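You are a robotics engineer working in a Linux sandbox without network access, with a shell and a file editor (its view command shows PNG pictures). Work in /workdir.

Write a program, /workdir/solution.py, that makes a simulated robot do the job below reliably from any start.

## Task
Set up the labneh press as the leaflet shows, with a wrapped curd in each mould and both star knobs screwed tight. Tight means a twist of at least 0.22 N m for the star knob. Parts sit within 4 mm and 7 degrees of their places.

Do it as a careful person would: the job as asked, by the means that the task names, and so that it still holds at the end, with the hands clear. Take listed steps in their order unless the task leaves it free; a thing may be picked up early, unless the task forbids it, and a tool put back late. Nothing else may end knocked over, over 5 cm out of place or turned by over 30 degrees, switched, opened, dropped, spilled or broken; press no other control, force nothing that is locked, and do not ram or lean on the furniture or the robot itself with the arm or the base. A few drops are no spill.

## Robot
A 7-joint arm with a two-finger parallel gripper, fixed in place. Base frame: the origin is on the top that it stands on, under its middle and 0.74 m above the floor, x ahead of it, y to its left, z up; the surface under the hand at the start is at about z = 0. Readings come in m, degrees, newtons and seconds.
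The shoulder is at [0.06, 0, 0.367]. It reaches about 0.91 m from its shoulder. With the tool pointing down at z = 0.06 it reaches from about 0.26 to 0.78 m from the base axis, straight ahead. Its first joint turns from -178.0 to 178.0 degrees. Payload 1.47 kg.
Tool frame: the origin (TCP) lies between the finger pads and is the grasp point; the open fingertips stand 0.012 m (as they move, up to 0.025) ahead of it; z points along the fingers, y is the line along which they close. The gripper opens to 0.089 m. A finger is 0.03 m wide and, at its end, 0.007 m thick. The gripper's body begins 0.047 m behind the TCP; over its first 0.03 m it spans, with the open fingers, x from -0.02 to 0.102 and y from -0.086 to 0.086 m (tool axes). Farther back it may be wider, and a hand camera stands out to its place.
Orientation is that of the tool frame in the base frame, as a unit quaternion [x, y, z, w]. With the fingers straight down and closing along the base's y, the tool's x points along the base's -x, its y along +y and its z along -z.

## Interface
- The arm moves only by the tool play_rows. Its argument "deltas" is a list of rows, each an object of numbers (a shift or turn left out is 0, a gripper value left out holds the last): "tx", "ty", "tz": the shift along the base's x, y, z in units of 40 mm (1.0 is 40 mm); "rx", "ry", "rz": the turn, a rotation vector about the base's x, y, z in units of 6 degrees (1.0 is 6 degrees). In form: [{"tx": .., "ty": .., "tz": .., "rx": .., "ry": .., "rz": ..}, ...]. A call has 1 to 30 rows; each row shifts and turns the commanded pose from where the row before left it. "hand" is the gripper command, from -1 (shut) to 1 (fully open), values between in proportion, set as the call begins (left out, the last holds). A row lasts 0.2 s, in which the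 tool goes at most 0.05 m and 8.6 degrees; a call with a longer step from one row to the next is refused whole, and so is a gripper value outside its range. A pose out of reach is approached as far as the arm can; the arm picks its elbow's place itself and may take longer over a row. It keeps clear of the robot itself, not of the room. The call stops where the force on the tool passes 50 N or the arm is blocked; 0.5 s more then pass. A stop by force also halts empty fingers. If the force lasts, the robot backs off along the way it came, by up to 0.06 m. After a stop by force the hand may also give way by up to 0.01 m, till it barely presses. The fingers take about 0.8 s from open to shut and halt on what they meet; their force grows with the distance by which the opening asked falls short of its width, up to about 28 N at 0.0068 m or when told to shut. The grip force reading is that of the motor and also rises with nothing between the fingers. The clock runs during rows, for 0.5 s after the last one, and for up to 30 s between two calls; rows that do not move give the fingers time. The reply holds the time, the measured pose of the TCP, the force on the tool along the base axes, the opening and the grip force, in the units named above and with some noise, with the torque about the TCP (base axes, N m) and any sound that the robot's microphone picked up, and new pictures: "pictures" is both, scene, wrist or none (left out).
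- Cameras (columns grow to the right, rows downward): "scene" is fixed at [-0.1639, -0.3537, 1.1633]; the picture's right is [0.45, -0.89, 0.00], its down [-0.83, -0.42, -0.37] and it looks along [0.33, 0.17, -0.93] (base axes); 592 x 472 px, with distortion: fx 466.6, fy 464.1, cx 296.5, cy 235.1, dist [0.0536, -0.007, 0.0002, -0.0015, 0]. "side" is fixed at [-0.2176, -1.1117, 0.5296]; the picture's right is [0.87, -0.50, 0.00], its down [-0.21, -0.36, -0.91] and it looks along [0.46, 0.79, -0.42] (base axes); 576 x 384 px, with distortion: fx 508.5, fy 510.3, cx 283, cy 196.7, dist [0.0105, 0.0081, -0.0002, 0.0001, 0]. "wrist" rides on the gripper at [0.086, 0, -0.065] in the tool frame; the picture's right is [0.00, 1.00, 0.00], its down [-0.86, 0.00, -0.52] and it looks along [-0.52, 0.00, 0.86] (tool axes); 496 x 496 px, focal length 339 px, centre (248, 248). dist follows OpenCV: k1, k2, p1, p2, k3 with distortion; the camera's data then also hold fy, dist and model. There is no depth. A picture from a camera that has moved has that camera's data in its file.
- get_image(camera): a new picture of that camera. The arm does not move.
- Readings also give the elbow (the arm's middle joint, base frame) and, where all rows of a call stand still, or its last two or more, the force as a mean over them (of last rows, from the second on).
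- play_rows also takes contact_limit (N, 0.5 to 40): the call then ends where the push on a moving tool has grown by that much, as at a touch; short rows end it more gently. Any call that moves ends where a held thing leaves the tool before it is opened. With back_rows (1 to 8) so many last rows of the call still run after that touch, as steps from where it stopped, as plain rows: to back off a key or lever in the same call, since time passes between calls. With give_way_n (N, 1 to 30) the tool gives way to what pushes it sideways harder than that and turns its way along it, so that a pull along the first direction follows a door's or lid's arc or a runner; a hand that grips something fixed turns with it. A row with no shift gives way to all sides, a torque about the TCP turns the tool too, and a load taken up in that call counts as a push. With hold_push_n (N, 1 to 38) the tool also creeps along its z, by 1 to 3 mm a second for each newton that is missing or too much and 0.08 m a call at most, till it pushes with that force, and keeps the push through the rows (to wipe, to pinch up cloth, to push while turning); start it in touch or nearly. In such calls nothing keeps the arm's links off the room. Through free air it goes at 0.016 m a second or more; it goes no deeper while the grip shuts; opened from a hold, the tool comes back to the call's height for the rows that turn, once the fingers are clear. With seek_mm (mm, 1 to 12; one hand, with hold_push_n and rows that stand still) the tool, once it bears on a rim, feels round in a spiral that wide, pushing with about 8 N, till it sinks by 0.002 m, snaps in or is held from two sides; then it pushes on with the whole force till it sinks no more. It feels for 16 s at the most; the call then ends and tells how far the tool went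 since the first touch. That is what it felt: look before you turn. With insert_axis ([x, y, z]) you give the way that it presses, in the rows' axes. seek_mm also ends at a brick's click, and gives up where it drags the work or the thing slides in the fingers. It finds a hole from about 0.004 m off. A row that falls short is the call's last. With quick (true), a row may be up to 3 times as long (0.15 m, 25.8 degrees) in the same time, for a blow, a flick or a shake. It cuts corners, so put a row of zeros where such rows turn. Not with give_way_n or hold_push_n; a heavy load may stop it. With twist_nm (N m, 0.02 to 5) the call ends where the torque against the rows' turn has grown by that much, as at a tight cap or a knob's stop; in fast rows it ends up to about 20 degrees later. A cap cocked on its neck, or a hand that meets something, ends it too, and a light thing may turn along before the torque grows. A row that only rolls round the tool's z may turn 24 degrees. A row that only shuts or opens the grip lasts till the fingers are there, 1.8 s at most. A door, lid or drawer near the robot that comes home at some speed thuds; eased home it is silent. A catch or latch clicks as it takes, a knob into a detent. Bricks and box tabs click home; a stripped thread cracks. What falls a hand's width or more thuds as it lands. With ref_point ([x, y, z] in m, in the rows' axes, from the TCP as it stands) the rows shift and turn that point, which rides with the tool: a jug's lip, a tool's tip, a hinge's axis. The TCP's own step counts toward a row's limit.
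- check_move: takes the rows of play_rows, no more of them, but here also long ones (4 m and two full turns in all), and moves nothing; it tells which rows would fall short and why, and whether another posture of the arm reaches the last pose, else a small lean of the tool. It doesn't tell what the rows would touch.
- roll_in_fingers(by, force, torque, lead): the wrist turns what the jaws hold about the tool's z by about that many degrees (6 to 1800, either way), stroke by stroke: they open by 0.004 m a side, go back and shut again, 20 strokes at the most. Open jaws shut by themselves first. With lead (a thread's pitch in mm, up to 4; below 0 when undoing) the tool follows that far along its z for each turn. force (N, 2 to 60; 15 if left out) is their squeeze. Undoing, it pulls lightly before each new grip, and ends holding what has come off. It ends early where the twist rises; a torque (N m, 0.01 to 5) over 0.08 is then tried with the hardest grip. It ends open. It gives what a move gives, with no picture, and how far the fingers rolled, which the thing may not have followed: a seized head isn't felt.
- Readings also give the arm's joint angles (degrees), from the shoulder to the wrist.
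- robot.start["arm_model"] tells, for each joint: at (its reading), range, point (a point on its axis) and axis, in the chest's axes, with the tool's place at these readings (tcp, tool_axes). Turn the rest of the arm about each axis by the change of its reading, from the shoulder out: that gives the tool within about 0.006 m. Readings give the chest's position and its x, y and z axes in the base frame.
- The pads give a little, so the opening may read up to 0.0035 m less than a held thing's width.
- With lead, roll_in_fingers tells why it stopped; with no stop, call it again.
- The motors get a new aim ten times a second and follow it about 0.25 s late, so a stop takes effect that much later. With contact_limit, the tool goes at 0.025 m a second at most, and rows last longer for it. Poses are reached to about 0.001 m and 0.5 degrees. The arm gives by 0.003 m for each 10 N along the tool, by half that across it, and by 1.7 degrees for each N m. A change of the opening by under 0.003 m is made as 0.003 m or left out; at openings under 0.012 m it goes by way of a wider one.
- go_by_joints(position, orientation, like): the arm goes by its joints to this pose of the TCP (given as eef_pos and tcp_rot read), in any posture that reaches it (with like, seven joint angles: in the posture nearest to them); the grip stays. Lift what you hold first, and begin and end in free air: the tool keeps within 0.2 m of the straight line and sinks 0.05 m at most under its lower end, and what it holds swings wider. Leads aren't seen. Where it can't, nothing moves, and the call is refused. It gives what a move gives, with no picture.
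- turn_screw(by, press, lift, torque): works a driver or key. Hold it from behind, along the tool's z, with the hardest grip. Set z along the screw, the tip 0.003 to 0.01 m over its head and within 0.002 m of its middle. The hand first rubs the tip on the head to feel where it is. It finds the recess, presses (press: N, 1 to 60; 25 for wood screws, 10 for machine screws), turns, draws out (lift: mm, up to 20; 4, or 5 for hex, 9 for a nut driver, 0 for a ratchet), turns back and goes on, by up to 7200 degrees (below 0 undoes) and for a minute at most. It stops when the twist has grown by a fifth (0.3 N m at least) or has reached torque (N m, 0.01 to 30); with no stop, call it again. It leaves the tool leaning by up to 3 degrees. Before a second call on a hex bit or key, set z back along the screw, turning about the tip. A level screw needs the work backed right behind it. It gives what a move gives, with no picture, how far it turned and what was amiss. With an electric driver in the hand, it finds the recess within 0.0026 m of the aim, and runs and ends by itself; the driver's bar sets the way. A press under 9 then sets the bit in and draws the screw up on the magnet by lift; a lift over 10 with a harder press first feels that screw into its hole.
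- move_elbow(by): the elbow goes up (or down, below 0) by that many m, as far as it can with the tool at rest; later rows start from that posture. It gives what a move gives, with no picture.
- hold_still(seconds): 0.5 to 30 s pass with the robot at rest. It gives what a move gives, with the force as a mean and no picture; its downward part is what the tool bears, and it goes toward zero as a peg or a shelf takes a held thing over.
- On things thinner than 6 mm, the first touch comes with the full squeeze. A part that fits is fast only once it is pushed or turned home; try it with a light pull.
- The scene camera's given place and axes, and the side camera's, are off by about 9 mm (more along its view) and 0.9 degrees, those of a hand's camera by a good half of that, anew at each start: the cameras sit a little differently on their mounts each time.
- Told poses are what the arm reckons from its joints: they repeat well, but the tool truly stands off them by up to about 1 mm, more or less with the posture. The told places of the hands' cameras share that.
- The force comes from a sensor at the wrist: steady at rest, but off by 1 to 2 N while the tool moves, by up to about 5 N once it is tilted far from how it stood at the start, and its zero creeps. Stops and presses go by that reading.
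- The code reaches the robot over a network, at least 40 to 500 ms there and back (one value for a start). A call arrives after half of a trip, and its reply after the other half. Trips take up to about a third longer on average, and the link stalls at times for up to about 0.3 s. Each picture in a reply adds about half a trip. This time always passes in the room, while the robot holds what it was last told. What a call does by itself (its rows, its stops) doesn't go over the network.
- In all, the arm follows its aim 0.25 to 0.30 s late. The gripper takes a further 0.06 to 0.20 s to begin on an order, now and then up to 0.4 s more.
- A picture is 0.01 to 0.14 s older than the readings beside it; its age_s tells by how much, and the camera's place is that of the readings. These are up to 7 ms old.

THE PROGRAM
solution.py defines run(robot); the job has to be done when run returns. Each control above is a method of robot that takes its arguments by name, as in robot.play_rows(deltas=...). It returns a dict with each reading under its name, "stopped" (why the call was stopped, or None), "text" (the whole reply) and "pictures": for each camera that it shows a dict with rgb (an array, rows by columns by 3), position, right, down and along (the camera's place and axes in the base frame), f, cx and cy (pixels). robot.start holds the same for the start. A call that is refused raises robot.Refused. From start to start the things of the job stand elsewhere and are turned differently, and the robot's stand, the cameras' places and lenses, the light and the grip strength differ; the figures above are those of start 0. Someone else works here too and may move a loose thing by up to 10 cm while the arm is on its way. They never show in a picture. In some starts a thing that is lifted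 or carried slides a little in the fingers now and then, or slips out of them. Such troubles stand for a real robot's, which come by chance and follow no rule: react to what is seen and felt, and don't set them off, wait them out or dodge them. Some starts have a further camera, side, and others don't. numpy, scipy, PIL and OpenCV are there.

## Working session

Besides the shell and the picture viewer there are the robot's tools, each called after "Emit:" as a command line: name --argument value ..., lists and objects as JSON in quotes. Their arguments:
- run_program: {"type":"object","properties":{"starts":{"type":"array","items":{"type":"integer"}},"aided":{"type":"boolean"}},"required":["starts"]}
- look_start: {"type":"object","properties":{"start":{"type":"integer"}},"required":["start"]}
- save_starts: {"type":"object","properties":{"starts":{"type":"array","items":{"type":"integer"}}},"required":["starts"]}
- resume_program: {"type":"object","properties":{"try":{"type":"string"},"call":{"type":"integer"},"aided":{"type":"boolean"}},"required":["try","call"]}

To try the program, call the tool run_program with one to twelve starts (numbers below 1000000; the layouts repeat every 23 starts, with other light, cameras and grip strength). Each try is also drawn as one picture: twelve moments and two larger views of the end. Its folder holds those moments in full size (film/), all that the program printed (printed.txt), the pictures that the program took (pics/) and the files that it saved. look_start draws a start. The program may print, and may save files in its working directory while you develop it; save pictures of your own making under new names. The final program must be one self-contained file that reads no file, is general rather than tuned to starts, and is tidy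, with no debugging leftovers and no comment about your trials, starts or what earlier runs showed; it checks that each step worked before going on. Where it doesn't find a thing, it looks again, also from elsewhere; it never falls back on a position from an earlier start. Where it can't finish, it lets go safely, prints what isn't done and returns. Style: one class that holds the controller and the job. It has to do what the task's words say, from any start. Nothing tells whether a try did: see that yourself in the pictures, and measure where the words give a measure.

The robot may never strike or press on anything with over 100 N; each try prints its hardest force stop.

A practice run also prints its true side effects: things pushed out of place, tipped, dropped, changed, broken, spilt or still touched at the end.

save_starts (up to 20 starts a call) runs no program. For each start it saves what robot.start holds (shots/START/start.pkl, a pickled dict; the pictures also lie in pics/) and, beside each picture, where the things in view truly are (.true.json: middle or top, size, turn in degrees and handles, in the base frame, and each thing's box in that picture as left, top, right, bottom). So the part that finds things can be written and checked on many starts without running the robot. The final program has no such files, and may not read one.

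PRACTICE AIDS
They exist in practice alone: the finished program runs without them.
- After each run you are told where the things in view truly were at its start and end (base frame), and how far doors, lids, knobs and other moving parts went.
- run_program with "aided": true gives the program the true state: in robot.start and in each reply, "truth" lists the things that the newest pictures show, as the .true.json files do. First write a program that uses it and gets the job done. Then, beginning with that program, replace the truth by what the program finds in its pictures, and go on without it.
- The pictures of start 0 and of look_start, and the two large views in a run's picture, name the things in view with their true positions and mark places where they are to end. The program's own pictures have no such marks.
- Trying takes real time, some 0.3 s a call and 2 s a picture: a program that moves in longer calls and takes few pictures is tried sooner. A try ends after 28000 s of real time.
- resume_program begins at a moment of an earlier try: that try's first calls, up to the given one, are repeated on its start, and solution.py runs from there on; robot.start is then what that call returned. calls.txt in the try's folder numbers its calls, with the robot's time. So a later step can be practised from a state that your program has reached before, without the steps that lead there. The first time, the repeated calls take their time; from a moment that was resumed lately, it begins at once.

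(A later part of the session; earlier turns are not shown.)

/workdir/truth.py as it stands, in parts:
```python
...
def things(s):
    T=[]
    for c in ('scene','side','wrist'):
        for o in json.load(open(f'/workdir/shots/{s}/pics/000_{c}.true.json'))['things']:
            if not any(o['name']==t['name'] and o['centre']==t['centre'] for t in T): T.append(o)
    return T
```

```bash
cd /workdir && ls && cat p1_geo.py
```

```text
ba.py
base.py
fit0.py
fit0_told.py
geo.py
he19.npy
kin.py
lay.py
mont.py
p1_geo.py
p2_see.py
pics
runs
shots
solution.py
start0
t_see.py
truth.py
"""Sets up the labneh press in the leaflet's order: tray, moulds, curds, plungers, bar, collars, star knobs.

Things are found in the wrist camera's pictures by colour and measured by fitting their known
outlines to the edges there. Poses are 4 x 4 matrices in the base frame, in metres and degrees;
a thing's own frame has its origin in the middle of its underside.
"""
from functools import lru_cache
from itertools import product
from types import SimpleNamespace

import cv2
import numpy as np
from scipy.ndimage import map_coordinates
from scipy.spatial import ConvexHull
from scipy.spatial.transform import Rotation


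def frame(place=(0, 0, 0), turn=(0, 0, 0)):
    """The pose with this origin and this rotation vector."""
    pose = np.eye(4)
    pose[:3, :3] = Rotation.from_rotvec(np.array(turn, float), degrees=True).as_matrix()
    pose[:3, 3] = place
    return pose


def shifted(pose, shift):
    return frame(shift) @ pose


def apply(pose, points):
    return np.asarray(points) @ pose[:3, :3].T + pose[:3, 3]


def turn_between(first, second):
    return Rotation.from_matrix(second[:3, :3] @ first[:3, :3].T).as_rotvec(degrees=True)


def distance(first, second):
    return np.linalg.norm(first[:3, 3] - second[:3, 3])


def yaw_of(pose):
    return np.degrees(np.arctan2(pose[1, 0] - pose[0, 1], pose[0, 0] + pose[1, 1]))


def tilt_of(pose):
    return np.degrees(np.arccos(np.clip(pose[2, 2], -1, 1)))


def wrap(angle, period=360):
    return (angle + period / 2) % period - period / 2


def ring(radius, z, x=0.0, y=0.0, count=40):
    angles = np.arange(count) * 2 * np.pi / count
    return np.c_[x + radius * np.cos(angles), y + radius * np.sin(angles), np.full(count, z)]


def oblong(length, width, z, corner=0.0003):
    points = ring(corner, z, count=16) @ frame(turn=(0, 0, 11.25))[:3, :3].T
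    points[:, :2] += np.sign(points[:, :2]) * [length / 2 - corner, width / 2 - corner]
    return points


def block(xs, ys, zs):
    return np.array(list(product(xs, ys, zs)), float)


def solid(*layers):
    """The convex body round these points: its corners and its faces (normal, offset)."""
    corners = np.concatenate(layers)
    faces = ConvexHull(corners).equations
    return SimpleNamespace(corners=corners, faces=faces[np.unique(faces.round(5), axis=0, return_index=True)[1]])


def rounded(radius, low, high, bevel, x=0.0, y=0.0, count=40):
    """A cylinder with bevelled edges."""
    layers = ((radius - bevel, low), (radius, low + bevel), (radius, high - bevel), (radius - bevel, high))
    return solid(*(ring(r, z, x, y, count) for r, z in layers))


def skin(body, step):
    """Points about a step apart all over a convex body."""
    low, high = body.corners.min(0), body.corners.max(0)
    points = block(*(np.linspace(a, b, int((b - a) / step) + 2) for a, b in zip(low, high)))
    for _ in range(3):
        beyond = points @ body.faces[:, :3].T + body.faces[:, 3]
        depth = beyond.max(1)
        points = points - body.faces[beyond.argmax(1), :3] * np.maximum(depth, 0)[:, None]
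    return points[depth > -0.5 * step]


def shape(colours, solids, rims=(), period=None):
    """A kind of thing. Rims are sharp edges on its top; period is the turn that leaves it the same."""
    corners = np.concatenate([body.corners for body in solids])
    return SimpleNamespace(colours=colours, solids=solids, rims=rims, period=period, corners=corners,
                           height=corners[:, 2].max(), radius=np.hypot(*corners[:, :2].T).max(),
                           skin=np.concatenate([skin(body, 0.008 + np.ptp(corners) / 50) for body in solids]))


HIDDEN, WOOD, DARK, LIGHT, TAN, RED = range(6)

SLAB_TOP = 0.024
ROD_X, ROD_TOP = 0.1, 0.145
SEAT_X, TRAY_FLOOR, MOULD_FLOOR = 0.037, 0.002, 0.003
TRAY_WALL_Y = 0.0418

SHAPES = {
    "base": shape((LIGHT,), [
        solid(oblong(0.247, 0.127, 0, 0.002), oblong(0.25, 0.13, 0.0015, 0.003),
              oblong(0.25, 0.13, SLAB_TOP - 0.0015, 0.003), oblong(0.247, 0.127, SLAB_TOP, 0.002)),
        *(rounded(0.004, SLAB_TOP, ROD_TOP, 0.001, x, count=16) for x in (-ROD_X, ROD_X))], period=180),
    "tray": shape((LIGHT, DARK), [solid(oblong(0.156, 0.081, 0, 0.007), oblong(0.16, 0.085, 0.003, 0.009),
                                        oblong(0.16, 0.085, 0.0197, 0.009))], period=180),
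    "mould": shape((LIGHT, DARK), [rounded(0.029, 0, 0.056, 0.0002)], [ring(0.027, 0.056)]),
    "curd": shape((LIGHT,), [rounded(0.0242, 0, 0.04, 0.0025)]),
    "plunger": shape((TAN,), [rounded(0.025, 0, 0.008, 0.0007), rounded(0.01, 0.0075, 0.034, 0.0006, count=24)]),
    "bar": shape((TAN,), [solid(block((-0.12, 0.12), (-0.015, 0.015), (0, 0.018)))],
                 [ring(0.0047, 0.018, x, count=20) for x in (-ROD_X, ROD_X)], period=180),
    "collar": shape((RED,), [rounded(0.011, 0, 0.01, 0.0003)], [ring(0.0045, 0.01, count=24)]),
    "knob": shape((DARK,), [rounded(0.0148, 0.006, 0.022, 0.0002), rounded(0.009, 0, 0.008, 0.0002, count=16),
                            *(rounded(0.0055, 0.007, 0.021, 0.001, x, y, 16) for x, y, _ in ring(0.0125, 0, count=6))],
                  [ring(0.0064, 0.022, count=24), ring(0.0042, 0.022, count=24)], period=60),
    "slate": shape((DARK,), [solid(oblong(0.15, 0.085, 0, 0.002), oblong(0.15, 0.085, 0.008, 0.002))], period=180),
    "leaflet": shape((LIGHT, DARK), [solid(block((-0.21, 0.21), (-0.0965, 0.0965), (0,)),
                                           block((-0.21, 0.21), (0.05,), (0.265,)))], period=360),
}
COUNTS = dict(base=1, leaflet=1, tray=1, bar=1, slate=1, mould=2, curd=2, plunger=2, collar=2, knob=2)

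STAND = [solid(block((-0.13, 0.14), (-0.125, 0.225), (0.068, 0.1))), rounded(0.105, 0, 0.07, 0.001, count=16),
         rounded(0.06, 0.1, 0.43, 0.001, 0.06, count=16)]
CAMERA = frame((0.086, 0, -0.0645), (0, -31.1, 0)) @ frame(turn=(0, 0, 90))
DOWN = frame(turn=(180, 0, 0))
OPEN = 0.089


def tip_lead(gap):
    """How far the fingertips, which swing on links, stand ahead of the TCP at this opening."""
    return np.sqrt(0.055 ** 2 - (gap / 2 - 0.009) ** 2) - 0.0295


@lru_cache(maxsize=None)
def hand_model(gap_mm):
    """The fingers as bodies, and points all over the hand with the room each needs, in the tool frame."""
    half, tip = gap_mm / 2000, tip_lead(gap_mm / 1000)
    width = (-0.015, 0.015)
    pieces = [block(width, (half, half + 0.0072), (tip - 0.018, tip)),
              block(width, (half, half + 0.011), (tip - 0.04, tip - 0.018)),
              np.r_[block((-0.017, 0.017), (half, half + 0.016), (tip - 0.04, tip - 0.052)),
                    block((-0.018, 0.018), (half / 2, 0.06 + 0.58 * half), (-0.06, -0.1))]]
    fingers = [solid(piece * [1, side, 1]) for piece in pieces for side in (1, -1)]
    parts = [(skin(finger, 0.007), 0.0) for finger in fingers]
    parts += [(skin(solid(block((-0.02, 0.102), (-0.024, 0.024), (-0.047, -0.095))), 0.011), 0.004),
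              (skin(rounded(0.043, -0.29, -0.077, 0.001, count=12), 0.016), 0.008)]
    return SimpleNamespace(fingers=fingers, points=np.concatenate([points for points, _ in parts]),
                           room=np.concatenate([np.full(len(points), room) for points, room in parts]))
```

```bash
cd /workdir && cat p2_see.py && cat t_see.py && cat base.py && cat kin.py && cat truth.py && cat solution.py
```

```text
    # ------------------------------------------------------------------ pictures

    def digest(self, picture, place, gap):
        """A wrist picture with the tool's pose, its edges and a colour class for each pixel."""
        tool = np.eye(4)
        axes = Rotation.from_matrix(np.c_[picture["right"], picture["down"], picture["along"]]).as_matrix()
        tool[:3, :3], tool[:3, 3] = axes @ CAMERA[:3, :3].T, place
        image = cv2.GaussianBlur(picture["rgb"].astype(np.float32), (0, 0), 0.7)
        view = SimpleNamespace(tool=tool, gap=gap, image=image, focal=picture["f"],
                               centre=np.array([picture["cx"], picture["cy"]]) - 0.5)
        logs = np.log(cv2.GaussianBlur(image, (0, 0), 0.7) + 4)
        tone = np.dstack([logs[..., 0] - logs[..., 1], logs[..., 1] - logs[..., 2], logs.mean(2)])
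        red, yellow = tone[..., 0], tone[..., 1]
        brown = (red > 0.14) & (red < 0.5) & (yellow > 0.03) & (yellow < red + 0.06)
        if brown.mean() > 0.04:
            self.wood_tone = np.median(tone[brown], axis=0)
        red, yellow, light = np.moveaxis(tone - self.wood_tone, 2, 0)
        view.classes = np.select([red - yellow > 0.2, (yellow - red > 0.11) & (yellow > 0), red > -0.14, light > 0.28],
                                 [RED, TAN, WOOD, LIGHT], DARK).astype(np.uint8)
        bodies = [apply(tool, finger.corners) for finger in hand_model(round(gap * 1000)).fingers]
        hidden = np.zeros_like(view.classes)
        for corners in bodies + [STAND[0].corners]:
            self.paint(hidden, view, corners)
        view.classes[cv2.dilate(hidden, np.ones((7, 7), np.uint8)) > 0] = HIDDEN
        across, down = (cv2.Sobel(image, cv2.CV_32F, dx, 1 - dx) / 8 for dx in (1, 0))
        tensor = np.dstack([(across * across).sum(2), (across * down).sum(2), (down * down).sum(2)])
        view.tensor = cv2.GaussianBlur(tensor, (0, 0), 1.0)
        return view

    def project(self, view, points):
        camera = view.tool @ self.mount
        local = (points - camera[:3, 3]) @ camera[:3, :3]
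        return local[..., :2] / np.maximum(local[..., 2:], 0.01) * view.focal + view.centre

    def paint(self, mask, view, corners):
        """Marks the part of the picture that a convex body covers."""
        pixels = np.clip(self.project(view, corners), -5000, 5000).astype(np.int32)
        cv2.fillConvexPoly(mask, cv2.convexHull(pixels), 1)

    @staticmethod
    def classes_at(view, pixels):
        pixels = np.clip(pixels, -9, 9999).astype(np.float32)
        return cv2.remap(view.classes, pixels[..., 0], pixels[..., 1], cv2.INTER_NEAREST, borderValue=HIDDEN)

    # ------------------------------------------------------------------ outlines

    def outline(self, thing, pose, view, others=()):
        """Visible points of a thing's silhouette and rims, in its own frame, with their normals in the picture."""
        form = SHAPES[thing.kind]
        eye = (view.tool @ self.mount)[:3, 3]
        loops = [body.corners[cv2.convexHull(self.project(view, apply(pose, body.corners)).astype(np.float32),
                                             returnPoints=False)[:, 0]] for body in form.solids]
        if (eye - apply(pose, (0, 0, form.height))) @ pose[:3, 2] > 0:
            loops += form.rims
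        points, normals, owners = [], [], []
        for index, loop in enumerate(loops):
            loop = np.r_[loop, loop[:1]]
            pixels = self.project(view, apply(pose, loop))
            steps = np.diff(pixels, axis=0)
            run = np.r_[0, np.cumsum(np.linalg.norm(steps, axis=1) + 1e-9)]
            marks = np.linspace(0, run[-1], int(np.clip(run[-1] / 3, 12, 260)), endpoint=False) + 0.01
            legs = np.searchsorted(run, marks).clip(1, len(steps)) - 1
            points.append(np.stack([np.interp(marks, run, loop[:, k]) for k in range(3)], 1))
            normals.append(steps[legs, ::-1] * [1, -1] / np.diff(run)[legs, None])
            owners.append(np.full(len(marks), index))
        points, normals, owners = map(np.concatenate, (points, normals, owners))
        world = apply(pose, points)
        seen = self.classes_at(view, self.project(view, world)[None])[0] != HIDDEN
        for index, body in enumerate(form.solids):
            seen &= (owners == index) | ~self.blocks(body, pose, world, eye)
        for other in others:
            for body in SHAPES[other.kind].solids:
                seen &= ~self.blocks(body, other.pose, world, eye)
        return points[seen], normals[seen], seen.mean()

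    @staticmethod
    def blocks(body, pose, points, eye):
        """Which of the points a convex body hides from the eye."""
        back = np.linalg.inv(pose)
        near = apply(back, points) @ body.faces[:, :3].T + body.faces[:, 3] + 0.0002
        far = apply(back, eye) @ body.faces[:, :3].T + body.faces[:, 3]
        crossing = near / np.where(abs(near - far) < 1e-9, 1e-9, near - far)
        enter = np.where(far < near, crossing, 0).max(1).clip(0)
        leave = np.where(far > near, crossing, 1).min(1).clip(max=1)
        return enter < leave

    @staticmethod
    def nudged(pose, pivot, axes, step):
        """The pose shifted and turned about a pivot by a step given along these axes."""
        return frame(pivot + axes @ step[:3], axes @ step[3:]) @ shifted(pose, -pivot)

    def sweep(self, thing, pose, views, ranges, axes=np.eye(3), others=()):
        """Of all the poses on a grid of steps round this one, the one whose outline lies best on edges."""
        steps = np.array(list(product(*ranges)), float)
        pivot = apply(pose, (0, 0, SHAPES[thing.kind].height / 2))
        turns = Rotation.from_rotvec(steps[:, 3:] @ axes.T, degrees=True).as_matrix()
        scores = np.zeros(len(steps))
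        for view in views:
            points, normals, _ = self.outline(thing, pose, view, others)
            if len(points) < 10:
                continue
            every = len(points) // 150 + 1
            arms, (nx, ny) = apply(pose, points[::every]) - pivot, normals[::every].T
            moved = arms @ turns.transpose(0, 2, 1) + (pivot + steps[:, :3] @ axes.T)[:, None]
            pixels = np.clip(self.project(view, moved), -9, 9999).astype(np.float32)
            tensor = cv2.remap(view.tensor, pixels[..., 0], pixels[..., 1], cv2.INTER_LINEAR)
            strength = np.sqrt((tensor * np.c_[nx * nx, 2 * nx * ny, ny * ny]).sum(2).clip(0))
            scores += (strength / (strength + 10)).sum(1)
        size = (abs(steps) / (abs(steps).max(0) + 1e-9)).max(1)
        return self.nudged(pose, pivot, axes, steps[np.argmax(scores * (1 - 0.04 * size) - 1e-6 * size)])

    @staticmethod
    def find_edges(view, pixels, normals, reach):
        """How far along each normal the nearest clear edge lies, and whether there is one."""
        offsets = np.arange(-reach - 1, reach + 1.01, 0.5)
        lines = pixels[:, None] + offsets[:, None] * normals[:, None]
        colours = np.dstack([map_coordinates(view.image[..., k], [lines[..., 1], lines[..., 0]], order=1,
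                                             mode="nearest") for k in range(3)])
        slope = np.linalg.norm(colours[:, 2:] - colours[:, :-2], axis=2)
        before, at, after = slope[:, :-2], slope[:, 1:-1], slope[:, 2:]
        offsets = offsets[2:-2]
        merit = np.where((at >= before) & (at > after) & (at > 6), at / (1 + (offsets / reach) ** 2), 0)
        best = np.arange(len(pixels)), merit.argmax(1)
        bend = np.minimum(before[best] - 2 * at[best] + after[best], -1e-6)
        return offsets[best[1]] + 0.25 * (before[best] - after[best]) / bend, merit[best] > 0

    def fit(self, thing, pose, views, spread, axes=np.eye(3), others=(), reaches=(4, 3, 2, 2), calibrate=False):
        """Draws a thing's outline onto the edges. Returns the pose and the share of the outline that lies on one.

        spread says how far the pose may be off, along and about the axes. With calibrate, the
        camera's place on the hand is fitted as well.
        """
        spread = np.r_[spread, np.array([0.006] * 3 + [0.8] * 3) * calibrate] + 1e-8
        total, support = np.zeros(12), 0.0
        for reach in reaches:
            pivot = apply(pose, (0, 0, SHAPES[thing.kind].height / 2))
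            slopes, errors, count = [], [], 0
            for view in views:
                points, normals, _ = self.outline(thing, pose, view, others)
                if len(points) < 10:
                    continue
                count += len(points)
                world, camera = apply(pose, points), view.tool @ self.mount
                offsets, found = self.find_edges(view, self.project(view, world), normals, reach)
                local = (world - camera[:3, 3]) @ camera[:3, :3]
                pull = np.c_[normals, -(normals * local[:, :2]).sum(1) / local[:, 2]] * view.focal / local[:, 2:]
                push = pull @ camera[:3, :3].T
                slopes.append(np.c_[push @ axes, np.radians(np.cross(world - pivot, push) @ axes),
                                    -pull, -np.radians(np.cross(local, pull))][found])
                errors.append(offsets[found])
            if sum(map(len, errors)) < 10:
                return pose, 0.0
            slopes, errors = np.concatenate(slopes) * spread, np.concatenate(errors)
            step = np.zeros(12)
            for scale in (reach, reach / 2, reach / 4, reach / 4):
                weighted = slopes.T * 0.3 / (1 + ((errors - slopes @ step) / scale) ** 2)
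                step = np.linalg.solve(weighted @ slopes + np.eye(12), weighted @ errors - total)
            support = np.sum(abs(errors - slopes @ step) < 1.0) / count
            total += step
            step = step * spread
            pose = self.nudged(pose, pivot, axes, step[:6])
            self.mount = self.mount @ frame(step[6:9], step[9:])
        return pose, support

    def colour_match(self, thing, pose, views):
        """The share of the thing's silhouette that has its colour, and how much of that colour lies round it."""
        form, inside, around = SHAPES[thing.kind], [], []
        for view in views:
            mask = np.zeros_like(view.classes)
            for body in form.solids:
                self.paint(mask, view, apply(pose, body.corners))
            band = cv2.dilate(mask, np.ones((11, 11), np.uint8)) - cv2.dilate(mask, np.ones((5, 5), np.uint8))
            for pixels, region in ((inside, mask), (around, band)):
                pixels.append(np.isin(view.classes[(region > 0) & (view.classes != HIDDEN)], form.colours))
        return tuple(np.concatenate(pixels).sum() / (sum(map(len, pixels)) + 1) for pixels in (inside, around))

    # ------------------------------------------------------------------ finding things

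    def top_map(self, views, z, cell, middle, span):
        """For each cell of a level grid, how many views see each colour class there."""
        ticks = np.arange(-span, span, cell)
        xs, ys = np.meshgrid(middle[0] + ticks, middle[1] + ticks)
        grid = np.dstack([xs, ys, np.full_like(xs, z)])
        votes = np.zeros((*xs.shape, 6), np.float32)
        for view in views:
            votes += np.eye(6, dtype=np.float32)[self.classes_at(view, self.project(view, grid))]
        votes[..., HIDDEN] = 0
        return grid, votes / np.maximum(votes.sum(2, keepdims=True), 1)

    def find_table(self, views):
        """The corners of the wooden top."""
        grid, votes = self.top_map(views, 0, 0.005, (0.3, 0), 0.95)
        wood = cv2.morphologyEx((votes[..., WOOD] > 0.3).astype(np.uint8), cv2.MORPH_OPEN, np.ones((5, 5), np.uint8))
        _, labels, stats, _ = cv2.connectedComponentsWithStats(wood)
        points = grid[labels == 1 + stats[1:, cv2.CC_STAT_AREA].argmax()][:, :2].astype(np.float32)
        self.table = cv2.approxPolyDP(cv2.convexHull(points), 0.012, True)[:, 0]

    def inset(self, place):
        """How far a place lies within the table's edge."""
        return cv2.pointPolygonTest(self.table, (float(place[0]), float(place[1])), True)

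    def blobs(self, kind, views, middle, span):
        """Poses at which a patch of the kind's colour and size stands out from what lies round it."""
        form = SHAPES[kind]
        body = form.solids[0]
        cell = float(np.clip(form.radius / 14, 0.002, 0.008))
        z = 0 if kind == "leaflet" else body.corners[:, 2].mean()
        grid, votes = self.top_map(views, z, cell, middle, span)
        colour, known = votes[..., list(form.colours)].sum(2), votes.sum(2)
        half, rim = int(form.radius / cell) + 8, 9
        yaws = np.arange(0, 180, 6) if form.radius > 0.05 else [0]
        scores = []
        for yaw in yaws:
            inner = np.zeros((2 * half + 1,) * 2, np.float32)
            corners = apply(frame(turn=(0, 0, yaw)), body.corners)[:, :2] / cell + half
            cv2.fillConvexPoly(inner, cv2.convexHull(corners.round().astype(np.int32)), 1)
            outer = cv2.dilate(inner, cv2.getStructuringElement(cv2.MORPH_ELLIPSE, (rim + 4,) * 2))
            outer -= cv2.dilate(inner, np.ones((3, 3), np.uint8))
            shares = [cv2.filter2D(colour, -1, k) / np.maximum(cv2.filter2D(known, -1, k), 0.6 * k.sum())
                      for k in (inner, outer)]
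            scores.append(shares[0] - shares[1])
        score, turn = np.max(scores, axis=0), np.argmax(scores, axis=0)
        peaks = np.argwhere((score > 0.25) & (score >= cv2.dilate(score, np.ones((half,) * 2, np.uint8))))
        peaks = sorted(map(tuple, peaks), key=lambda peak: -score[peak])
        margin = -0.03 if kind == "leaflet" else 0.005
        return [frame((*grid[peak][:2], 0), (0, 0, yaws[turn[peak]])) for peak in peaks
                if self.inset(grid[peak]) > margin][:8]

    def measure(self, thing, pose, views, slack=0.008, others=()):
        """Measures a thing that stands level near this pose. Returns the pose and a quality from 0 to 1."""
        form = SHAPES[thing.kind]
        views = [view for view in views if self.outline(thing, pose, view, others)[2] > 0.2]
        if not views:
            return pose, 0.0
        if thing.kind == "leaflet":
            pose = pose @ frame(turn=(0, 0, 180 * (pose[:2, 1] @ pose[:2, 3] < 0)))
        shifts = np.linspace(-slack, slack, 17)
        yaws = np.arange(-4, 4.1, 1) if form.radius > 0.05 else [0]
        pose = self.sweep(thing, pose, views, (shifts, shifts, [0], [0], [0], yaws), others=others)
        if thing.kind == "knob":
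            pose = self.turn_lobes(thing, pose, views)
        pose, support = self.fit(thing, pose, views, (0.005, 0.005, 0, 0, 0, 5 * bool(form.period)), others=others)
        return pose, support * self.colour_match(thing, pose, views)[0]

    def turn_lobes(self, thing, pose, views):
        """The knob turned about its axis till its lobes cover what is dark."""
        poses = [pose @ frame(turn=(0, 0, yaw)) for yaw in range(-30, 30, 5)]
        return max(poses, key=lambda turned: self.colour_match(thing, turned, views)[0])

    def detect(self, kinds, views, middle=(0.3, 0), span=0.9):
        """Things of these kinds that the views show standing on the table, the surest first."""
        found = []
        for kind in kinds:
            for pose in self.blobs(kind, views, middle, span):
                thing = SimpleNamespace(kind=kind, placed=False)
                thing.pose, thing.quality = self.measure(thing, pose, views, 0.024 if kind == "leaflet" else 0.008)
                found.append(thing)
        return sorted(found, key=lambda thing: -thing.quality)

import sys,time,pickle
from truth import things
src=open('p1_geo.py').read()+"class V:\n    def __init__(s):\n        s.mount=CAMERA.copy();s.wood_tone=np.array([.26,.23,4.5])\n"+open('p2_see.py').read()
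exec(src)
np.set_printoptions(precision=4,suppress=True,linewidth=150)
def views(v,files):
    P=[pickle.load(open(f,'rb')) for f in files];return [v.digest(p,p['tcp'],p['gap']) for p in P]
PAL=np.array([[0,0,0],[40,70,120],[90,90,90],[230,230,230],[0,200,255],[0,0,255]],np.uint8)
if __name__=='__main__':
  for s in map(int,sys.argv[1:]):
    v=V();t0=time.time();W=views(v,[f'runs/008_start{s}/s{k}.pkl' for k in range(9)]);v.find_table(W)
    T=things(s)
    b=v.detect(['base'],W)[0];b.pose,q=v.fit(b,b.pose,W,(.005,.005,0,0,0,3),calibrate=True,reaches=(6,4,3,2,2))
    print('start',s,'cal',q,(np.linalg.inv(CAMERA)@v.mount)[:3,3]*1000,turn_between(CAMERA,v.mount))
    F=v.detect(list(COUNTS),W)
    for k in COUNTS:
        out=[]
        for f in F:
            if f.kind!=k:continue
            e=min([(np.linalg.norm(f.pose[:2,3]-o['centre'][:2])*1000,wrap(yaw_of(f.pose)-o['yaw'],SHAPES[k].period or 1)) for o in T if k in o['name']]+[(999,0)])
            out.append('%.2f(%.0f%s)'%(f.quality,e[0],',%.0fd'%e[1] if SHAPES[k].period and e[0]<30 else ''))
        print('  ',k,*out[:5],end=';')
    print(round(time.time()-t0))
import numpy as np, cv2, pickle
from scipy.spatial.transform import Rotation as Rot
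def down(yaw, tilt=0.0):
    """tool down; camera looks along azimuth yaw; tilt leans the fingers toward that azimuth"""
    R0=np.array([[-1.,0,0],[0,1,0],[0,0,-1]])
    return Rot.from_euler('z',yaw,degrees=True).as_matrix()@Rot.from_euler('y',-tilt,degrees=True).as_matrix()@R0
def wrap(a): return (a+180)%360-180
class B:
    def __init__(s,robot):
        s.r=robot; s.n=0; s.upd(robot.start)
    def upd(s,r):
        s.last=r; s.p=np.array(r['eef_pos']); s.R=Rot.from_quat(r['tcp_rot']).as_matrix(); return r
    def rows(s,p,R,step=0.045,ang=8):
        d=np.array(p)-s.p; rv=Rot.from_matrix(R@s.R.T).as_rotvec(degrees=True)
        n=max(1,int(np.ceil(max(np.linalg.norm(d)/step,np.linalg.norm(rv)/ang))))
        return [dict(zip(('tx','ty','tz','rx','ry','rz'),map(float,[*(d/n/.04),*(rv/n/6)])))]*n
    def move(s,p,R=None,step=0.045,**k):
        if R is None: R=s.R
        rows=s.rows(p,R,step)
        while rows:
            r=s.upd(s.r.play_rows(deltas=rows[:30],**k)); rows=rows[30:]
            if r['stopped']: break
        return r
    def still(s,t=0.5): return s.upd(s.r.hold_still(seconds=t))
    def grip(s,gap): return s.upd(s.r.play_rows(deltas=[{}],hand=float(np.clip(gap/0.0445-1,-1,1))))
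    def pic(s,name,cam='wrist'):
        r=s.upd(s.r.play_rows(deltas=[{},{}],pictures='wrist')); p=r['pictures'][cam] if cam=='wrist' else s.r.get_image(camera=cam)['pictures'][cam]
        p=dict(p); p['tcp']=s.p; p['R']=s.R; p['q']=r['joint angles']; p['gap']=r['finger_gap']
        pickle.dump(p,open(name+'.pkl','wb')); cv2.imwrite(name+'.png',p['rgb'][...,::-1]); return p
    def camat(s,target,dist,yaw,tilt):
        R=down(yaw,tilt); al=R@np.array([-0.517,0,0.856]); c=np.array(target)-al*dist
        return c-R@np.array([0.086,0,-0.065]),R
    def go(s,p,R):
        az=np.degrees(np.arctan2(p[1],p[0]-.06)); yaw=np.degrees(np.arctan2(R[1,1],R[0,1]))-90
        try: s.upd(s.r.go_by_joints(position=list(map(float,p)),orientation=list(Rot.from_matrix(R).as_quat()),like=[az,-10,0,130,0,55,float(np.clip(wrap(180-(yaw-az)),-170,170))]))
        except s.r.Refused as e: print('REF',p,e); return False
        return True
    def view(s,name,t,dist,yaw,tilt):
        p,R=s.camat(t,dist,yaw,tilt)
        hi=p.copy();hi[2]=max(p[2],0.25)
        if s.go(hi,R):
            s.move(p,R); s.pic(name); s.move(hi,R)
import numpy as np
from scipy.spatial.transform import Rotation as Rot
def rot(axis,deg):
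    x,y,z=axis; a=np.radians(deg); K=np.array([[0,-z,y],[z,0,-x],[-y,x,0]])
    return np.eye(3)+np.sin(a)*K+(1-np.cos(a))*K@K
class Kin:
    def __init__(s,start):
        m=start['arm_model']; s.at=np.array(m['at']); s.rng=np.array(m['range'])
        c=np.array(start['chest position'])
        s.pt=np.array(m['point'])+c; s.ax=np.array(m['axis']); s.ax/=np.linalg.norm(s.ax,axis=1)[:,None]
        s.tcp=np.array(m['tcp'])+c; s.R0=np.array(m['tool_axes']).T
    def fk(s,q):
        R=np.eye(3);t=np.zeros(3);P=[];A=[]
        for i in range(7):
            p=R@s.pt[i]+t;a=R@s.ax[i];P.append(p);A.append(a)
            Q=rot(a,q[i]-s.at[i]);R=Q@R;t=Q@(t-p)+p
        return R@s.tcp+t,R@s.R0,np.array(P),np.array(A)
import json,numpy as np
def things(s):
    T=[]
    for c in ('scene','side','wrist'):
        for o in json.load(open(f'/workdir/shots/{s}/pics/000_{c}.true.json'))['things']:
            if not any(o['name']==t['name'] and o['centre']==t['centre'] for t in T): T.append(o)
    return T
import numpy as np, cv2, pickle
from scipy.spatial.transform import Rotation as Rot
def down(yaw, tilt=0.0):
    """tool down; camera looks along azimuth yaw; tilt leans the fingers toward that azimuth"""
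    R0=np.array([[-1.,0,0],[0,1,0],[0,0,-1]])
    return Rot.from_euler('z',yaw,degrees=True).as_matrix()@Rot.from_euler('y',-tilt,degrees=True).as_matrix()@R0
def wrap(a): return (a+180)%360-180
class B:
    def __init__(s,robot):
        s.r=robot; s.n=0; s.upd(robot.start)
    def upd(s,r):
        s.last=r; s.p=np.array(r['eef_pos']); s.R=Rot.from_quat(r['tcp_rot']).as_matrix(); return r
    def rows(s,p,R,step=0.045,ang=8):
        d=np.array(p)-s.p; rv=Rot.from_matrix(R@s.R.T).as_rotvec(degrees=True)
        n=max(1,int(np.ceil(max(np.linalg.norm(d)/step,np.linalg.norm(rv)/ang))))
        return [dict(zip(('tx','ty','tz','rx','ry','rz'),map(float,[*(d/n/.04),*(rv/n/6)])))]*n
    def move(s,p,R=None,step=0.045,**k):
        if R is None: R=s.R
        rows=s.rows(p,R,step)
        while rows:
            r=s.upd(s.r.play_rows(deltas=rows[:30],**k)); rows=rows[30:]
            if r['stopped']: break
        return r
    def still(s,t=0.5): return s.upd(s.r.hold_still(seconds=t))
    def grip(s,gap): return s.upd(s.r.play_rows(deltas=[{}],hand=float(np.clip(gap/0.0445-1,-1,1))))
    def pic(s,name,cam='wrist'):
        r=s.upd(s.r.play_rows(deltas=[{},{}],pictures='wrist')); p=r['pictures'][cam] if cam=='wrist' else s.r.get_image(camera=cam)['pictures'][cam]
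        p=dict(p); p['tcp']=s.p; p['R']=s.R; p['q']=r['joint angles']; p['gap']=r['finger_gap']
        pickle.dump(p,open(name+'.pkl','wb')); cv2.imwrite(name+'.png',p['rgb'][...,::-1]); return p
    def camat(s,target,dist,yaw,tilt):
        R=down(yaw,tilt); al=R@np.array([-0.517,0,0.856]); c=np.array(target)-al*dist
        return c-R@np.array([0.086,0,-0.065]),R
    def go(s,p,R):
        az=np.degrees(np.arctan2(p[1],p[0]-.06)); yaw=np.degrees(np.arctan2(R[1,1],R[0,1]))-90
        try: s.upd(s.r.go_by_joints(position=list(map(float,p)),orientation=list(Rot.from_matrix(R).as_quat()),like=[az,-10,0,130,0,55,float(np.clip(wrap(180-(yaw-az)),-170,170))]))
        except s.r.Refused as e: print('REF',p,e); return False
        return True
    def view(s,name,t,dist,yaw,tilt):
        p,R=s.camat(t,dist,yaw,tilt)
        hi=p.copy();hi[2]=max(p[2],0.25)
        if s.go(hi,R):
            s.move(p,R); s.pic(name); s.move(hi,R)
O=np.array([.06,0,0])
def Rz(a):return Rot.from_euler('z',a,degrees=True).as_matrix()
def pose(k):
    r,az,z,spin,lx,ly=k
    return O+Rz(az)@[r,0,z],Rz(az)@Rot.from_rotvec([lx,ly,0],degrees=True).as_matrix()@Rz(spin)@np.diag([1,-1,-1.])
def arc(b,k0,k1):
    k0=np.array(k0,float);k1=np.array(k1,float)
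    n=int(max(np.hypot(np.hypot(k1[0]-k0[0],k1[2]-k0[2]),np.radians(k1[1]-k0[1])*max(k0[0],k1[0]))/.045,(abs(k1[1]+k1[3]-k0[1]-k0[3])+np.abs(k1[4:]-k0[4:]).sum())/7.5))+1
    rows=[];p,R=b.p,b.R
    for i in range(1,n+1):
        p1,R1=pose(k0+(k1-k0)*i/n);rv=Rot.from_matrix(R1@R.T).as_rotvec(degrees=True)
        rows.append(dict(zip(('tx','ty','tz','rx','ry','rz'),map(float,[*((p1-p)/.04),*(rv/6)]))));p,R=p1,R1
    while rows:
        r=b.upd(b.r.play_rows(deltas=rows[:30]));rows=rows[30:]
    print(k1,r['joint angles'],r['stopped'],r.get('out of reach, approached as far as the arm can'))
    return k1
def run(robot):
    b=B(robot)
    az=np.degrees(np.arctan2(b.p[1],b.p[0]-.06));spin=wrap(np.degrees(np.arctan2(b.R[1,0],b.R[0,0]))-az)
    q7=robot.start['joint angles'][6]
    if abs(spin+q7)>180:spin-=360*np.sign(spin)
    k=[np.hypot(b.p[0]-.06,b.p[1]),az,b.p[2],spin,0,0]
    k=arc(b,k,[.38,az,.36,spin*.8,0,0]);k=arc(b,k,[.38,az,.36,0,0,0])
    r=b.upd(robot.move_elbow(by=.3));print(r['joint angles'],r['elbow'])
    for i,a in enumerate((80,35,-10,-55,-100)):
        k=arc(b,k,[.485,a,.40,0,0,-36]);b.pic(f's{i}')
    for i,a in enumerate((-90,-35,10,60)):
        k=arc(b,k,[.33,a,.33,0,0,-10]);b.pic(f's{i+5}')
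    print('done')
```

View /workdir/start0/pics/000_scene.png

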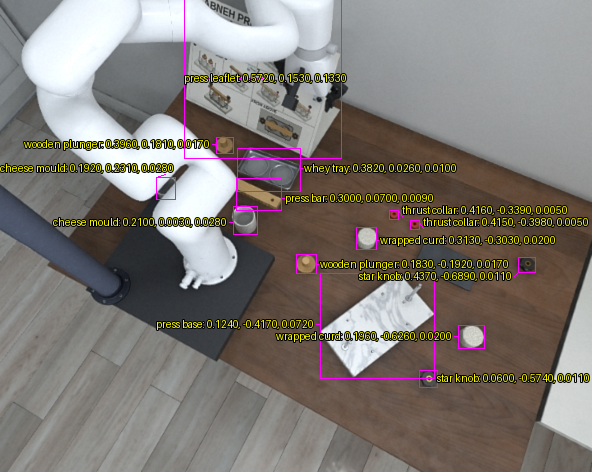

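```bash
cd /workdir && cat mont.py && ls runs runs/008_start0 && python3 mont.py /tmp/m.png 3 0.75 runs/008_start0/s?.png && python3 -c "
from truth import things
for o in things(0): print(o)"
```

```text
import cv2,sys,numpy as np
def mont(files,out,cols=3,scale=1.0,labels=None):
    ims=[cv2.imread(f) if isinstance(f,str) else f for f in files]
    ims=[cv2.resize(i,None,fx=scale,fy=scale,interpolation=cv2.INTER_CUBIC if scale>1 else cv2.INTER_AREA) for i in ims]
    h=max(i.shape[0] for i in ims);w=max(i.shape[1] for i in ims)
    rows=(len(ims)+cols-1)//cols
    M=np.zeros((rows*h,cols*w,3),np.uint8)
    for k,i in enumerate(ims):
        r,c=divmod(k,cols);M[r*h:r*h+i.shape[0],c*w:c*w+i.shape[1]]=i
        l=labels[k] if labels else (files[k][-28:] if isinstance(files[k],str) else str(k))
        cv2.putText(M,l,(c*w+3,r*h+14),0,0.45,(0,255,255),1)
    cv2.imwrite(out,M)
if __name__=='__main__':
    mont(sys.argv[4:],sys.argv[1],int(sys.argv[2]),float(sys.argv[3]))
runs:
003_start0
004_start0
005_start19
006_start19
007_start19
008_start0
008_start1
008_start11
008_start12
008_start14
008_start21
008_start3
008_start9

runs/008_start0:
calls.txt
film
film.png
pics
printed.txt
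s0.pkl
s0.png
s1.pkl
s1.png
s2.pkl
s2.png
s3.pkl
s3.png
s4.pkl
s4.png
s5.pkl
s5.png
s6.pkl
s6.png
s7.pkl
s7.png
s8.pkl
s8.png
solution.py
{'name': 'press base', 'centre': [0.124, -0.417, 0.072], 'size': [0.25, 0.13, 0.145], 'yaw': -26.0, 'tilt': 0, 'foot_top_z': [0.0, 0.145], 'box': [320, 273, 434, 378]}
{'name': 'whey tray', 'centre': [0.382, 0.026, 0.01], 'size': [0.16, 0.085, 0.02], 'yaw': 95.0, 'tilt': 0, 'foot_top_z': [0.0, 0.02], 'box': [237, 148, 300, 191]}
{'name': 'press bar', 'centre': [0.3, 0.07, 0.009], 'size': [0.24, 0.03, 0.018], 'yaw': -90.0, 'tilt': 0, 'foot_top_z': [0.0, 0.018], 'box': [236, 178, 281, 210]}
{'name': 'cheese mould', 'centre': [0.192, 0.231, 0.028], 'size': [0.058, 0.058, 0.056], 'yaw': 39.0, 'tilt': 0, 'foot_top_z': [0.0, 0.056], 'box': [156, 177, 175, 199]}
{'name': 'wrapped curd', 'centre': [0.196, -0.626, 0.02], 'size': [0.049, 0.049, 0.04], 'yaw': 66.0, 'tilt': 0, 'foot_top_z': [0.0, 0.04], 'box': [458, 325, 484, 348]}
{'name': 'wooden plunger', 'centre': [0.183, -0.192, 0.017], 'size': [0.05, 0.05, 0.034], 'yaw': 58.0, 'tilt': 0, 'foot_top_z': [0.0, 0.034], 'box': [296, 254, 316, 273]}
{'name': 'thrust collar', 'centre': [0.416, -0.339, 0.005], 'size': [0.022, 0.022, 0.01], 'yaw': 146.0, 'tilt': 0, 'foot_top_z': [0.0, 0.01], 'box': [389, 210, 398, 219]}
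{'name': 'cheese mould', 'centre': [0.21, 0.003, 0.028], 'size': [0.058, 0.058, 0.056], 'yaw': -119.0, 'tilt': 0, 'foot_top_z': [0.0, 0.056], 'box': [233, 206, 257, 234]}
{'name': 'wrapped curd', 'centre': [0.313, -0.303, 0.02], 'size': [0.049, 0.049, 0.04], 'yaw': -175.0, 'tilt': 0, 'foot_top_z': [0.0, 0.04], 'box': [356, 227, 376, 249]}
{'name': 'wooden plunger', 'centre': [0.396, 0.181, 0.017], 'size': [0.05, 0.05, 0.034], 'yaw': 67.0, 'tilt': 0, 'foot_top_z': [0.0, 0.034], 'box': [216, 137, 233, 153]}
{'name': 'thrust collar', 'centre': [0.415, -0.398, 0.005], 'size': [0.022, 0.022, 0.01], 'yaw': -118.0, 'tilt': 0, 'foot_top_z': [0.0, 0.01], 'box': [410, 220, 419, 229]}
{'name': 'star knob', 'centre': [0.06, -0.574, 0.011], 'size': [0.036, 0.036, 0.022], 'yaw': 77.0, 'tilt': 0, 'foot_top_z': [0.0, 0.022], 'box': [419, 370, 437, 387]}
{'name': 'star knob', 'centre': [0.437, -0.689, 0.011], 'size': [0.036, 0.036, 0.022], 'yaw': -144.0, 'tilt': 0, 'foot_top_z': [0.0, 0.022], 'box': [518, 257, 535, 272]}
{'name': 'press leaflet', 'centre': [0.572, 0.153, 0.133], 'size': [0.42, 0.193, 0.265], 'yaw': -92.0, 'tilt': 0, 'foot_top_z': [0.0, 0.265], 'box': [184, -4, 341, 158]}
```

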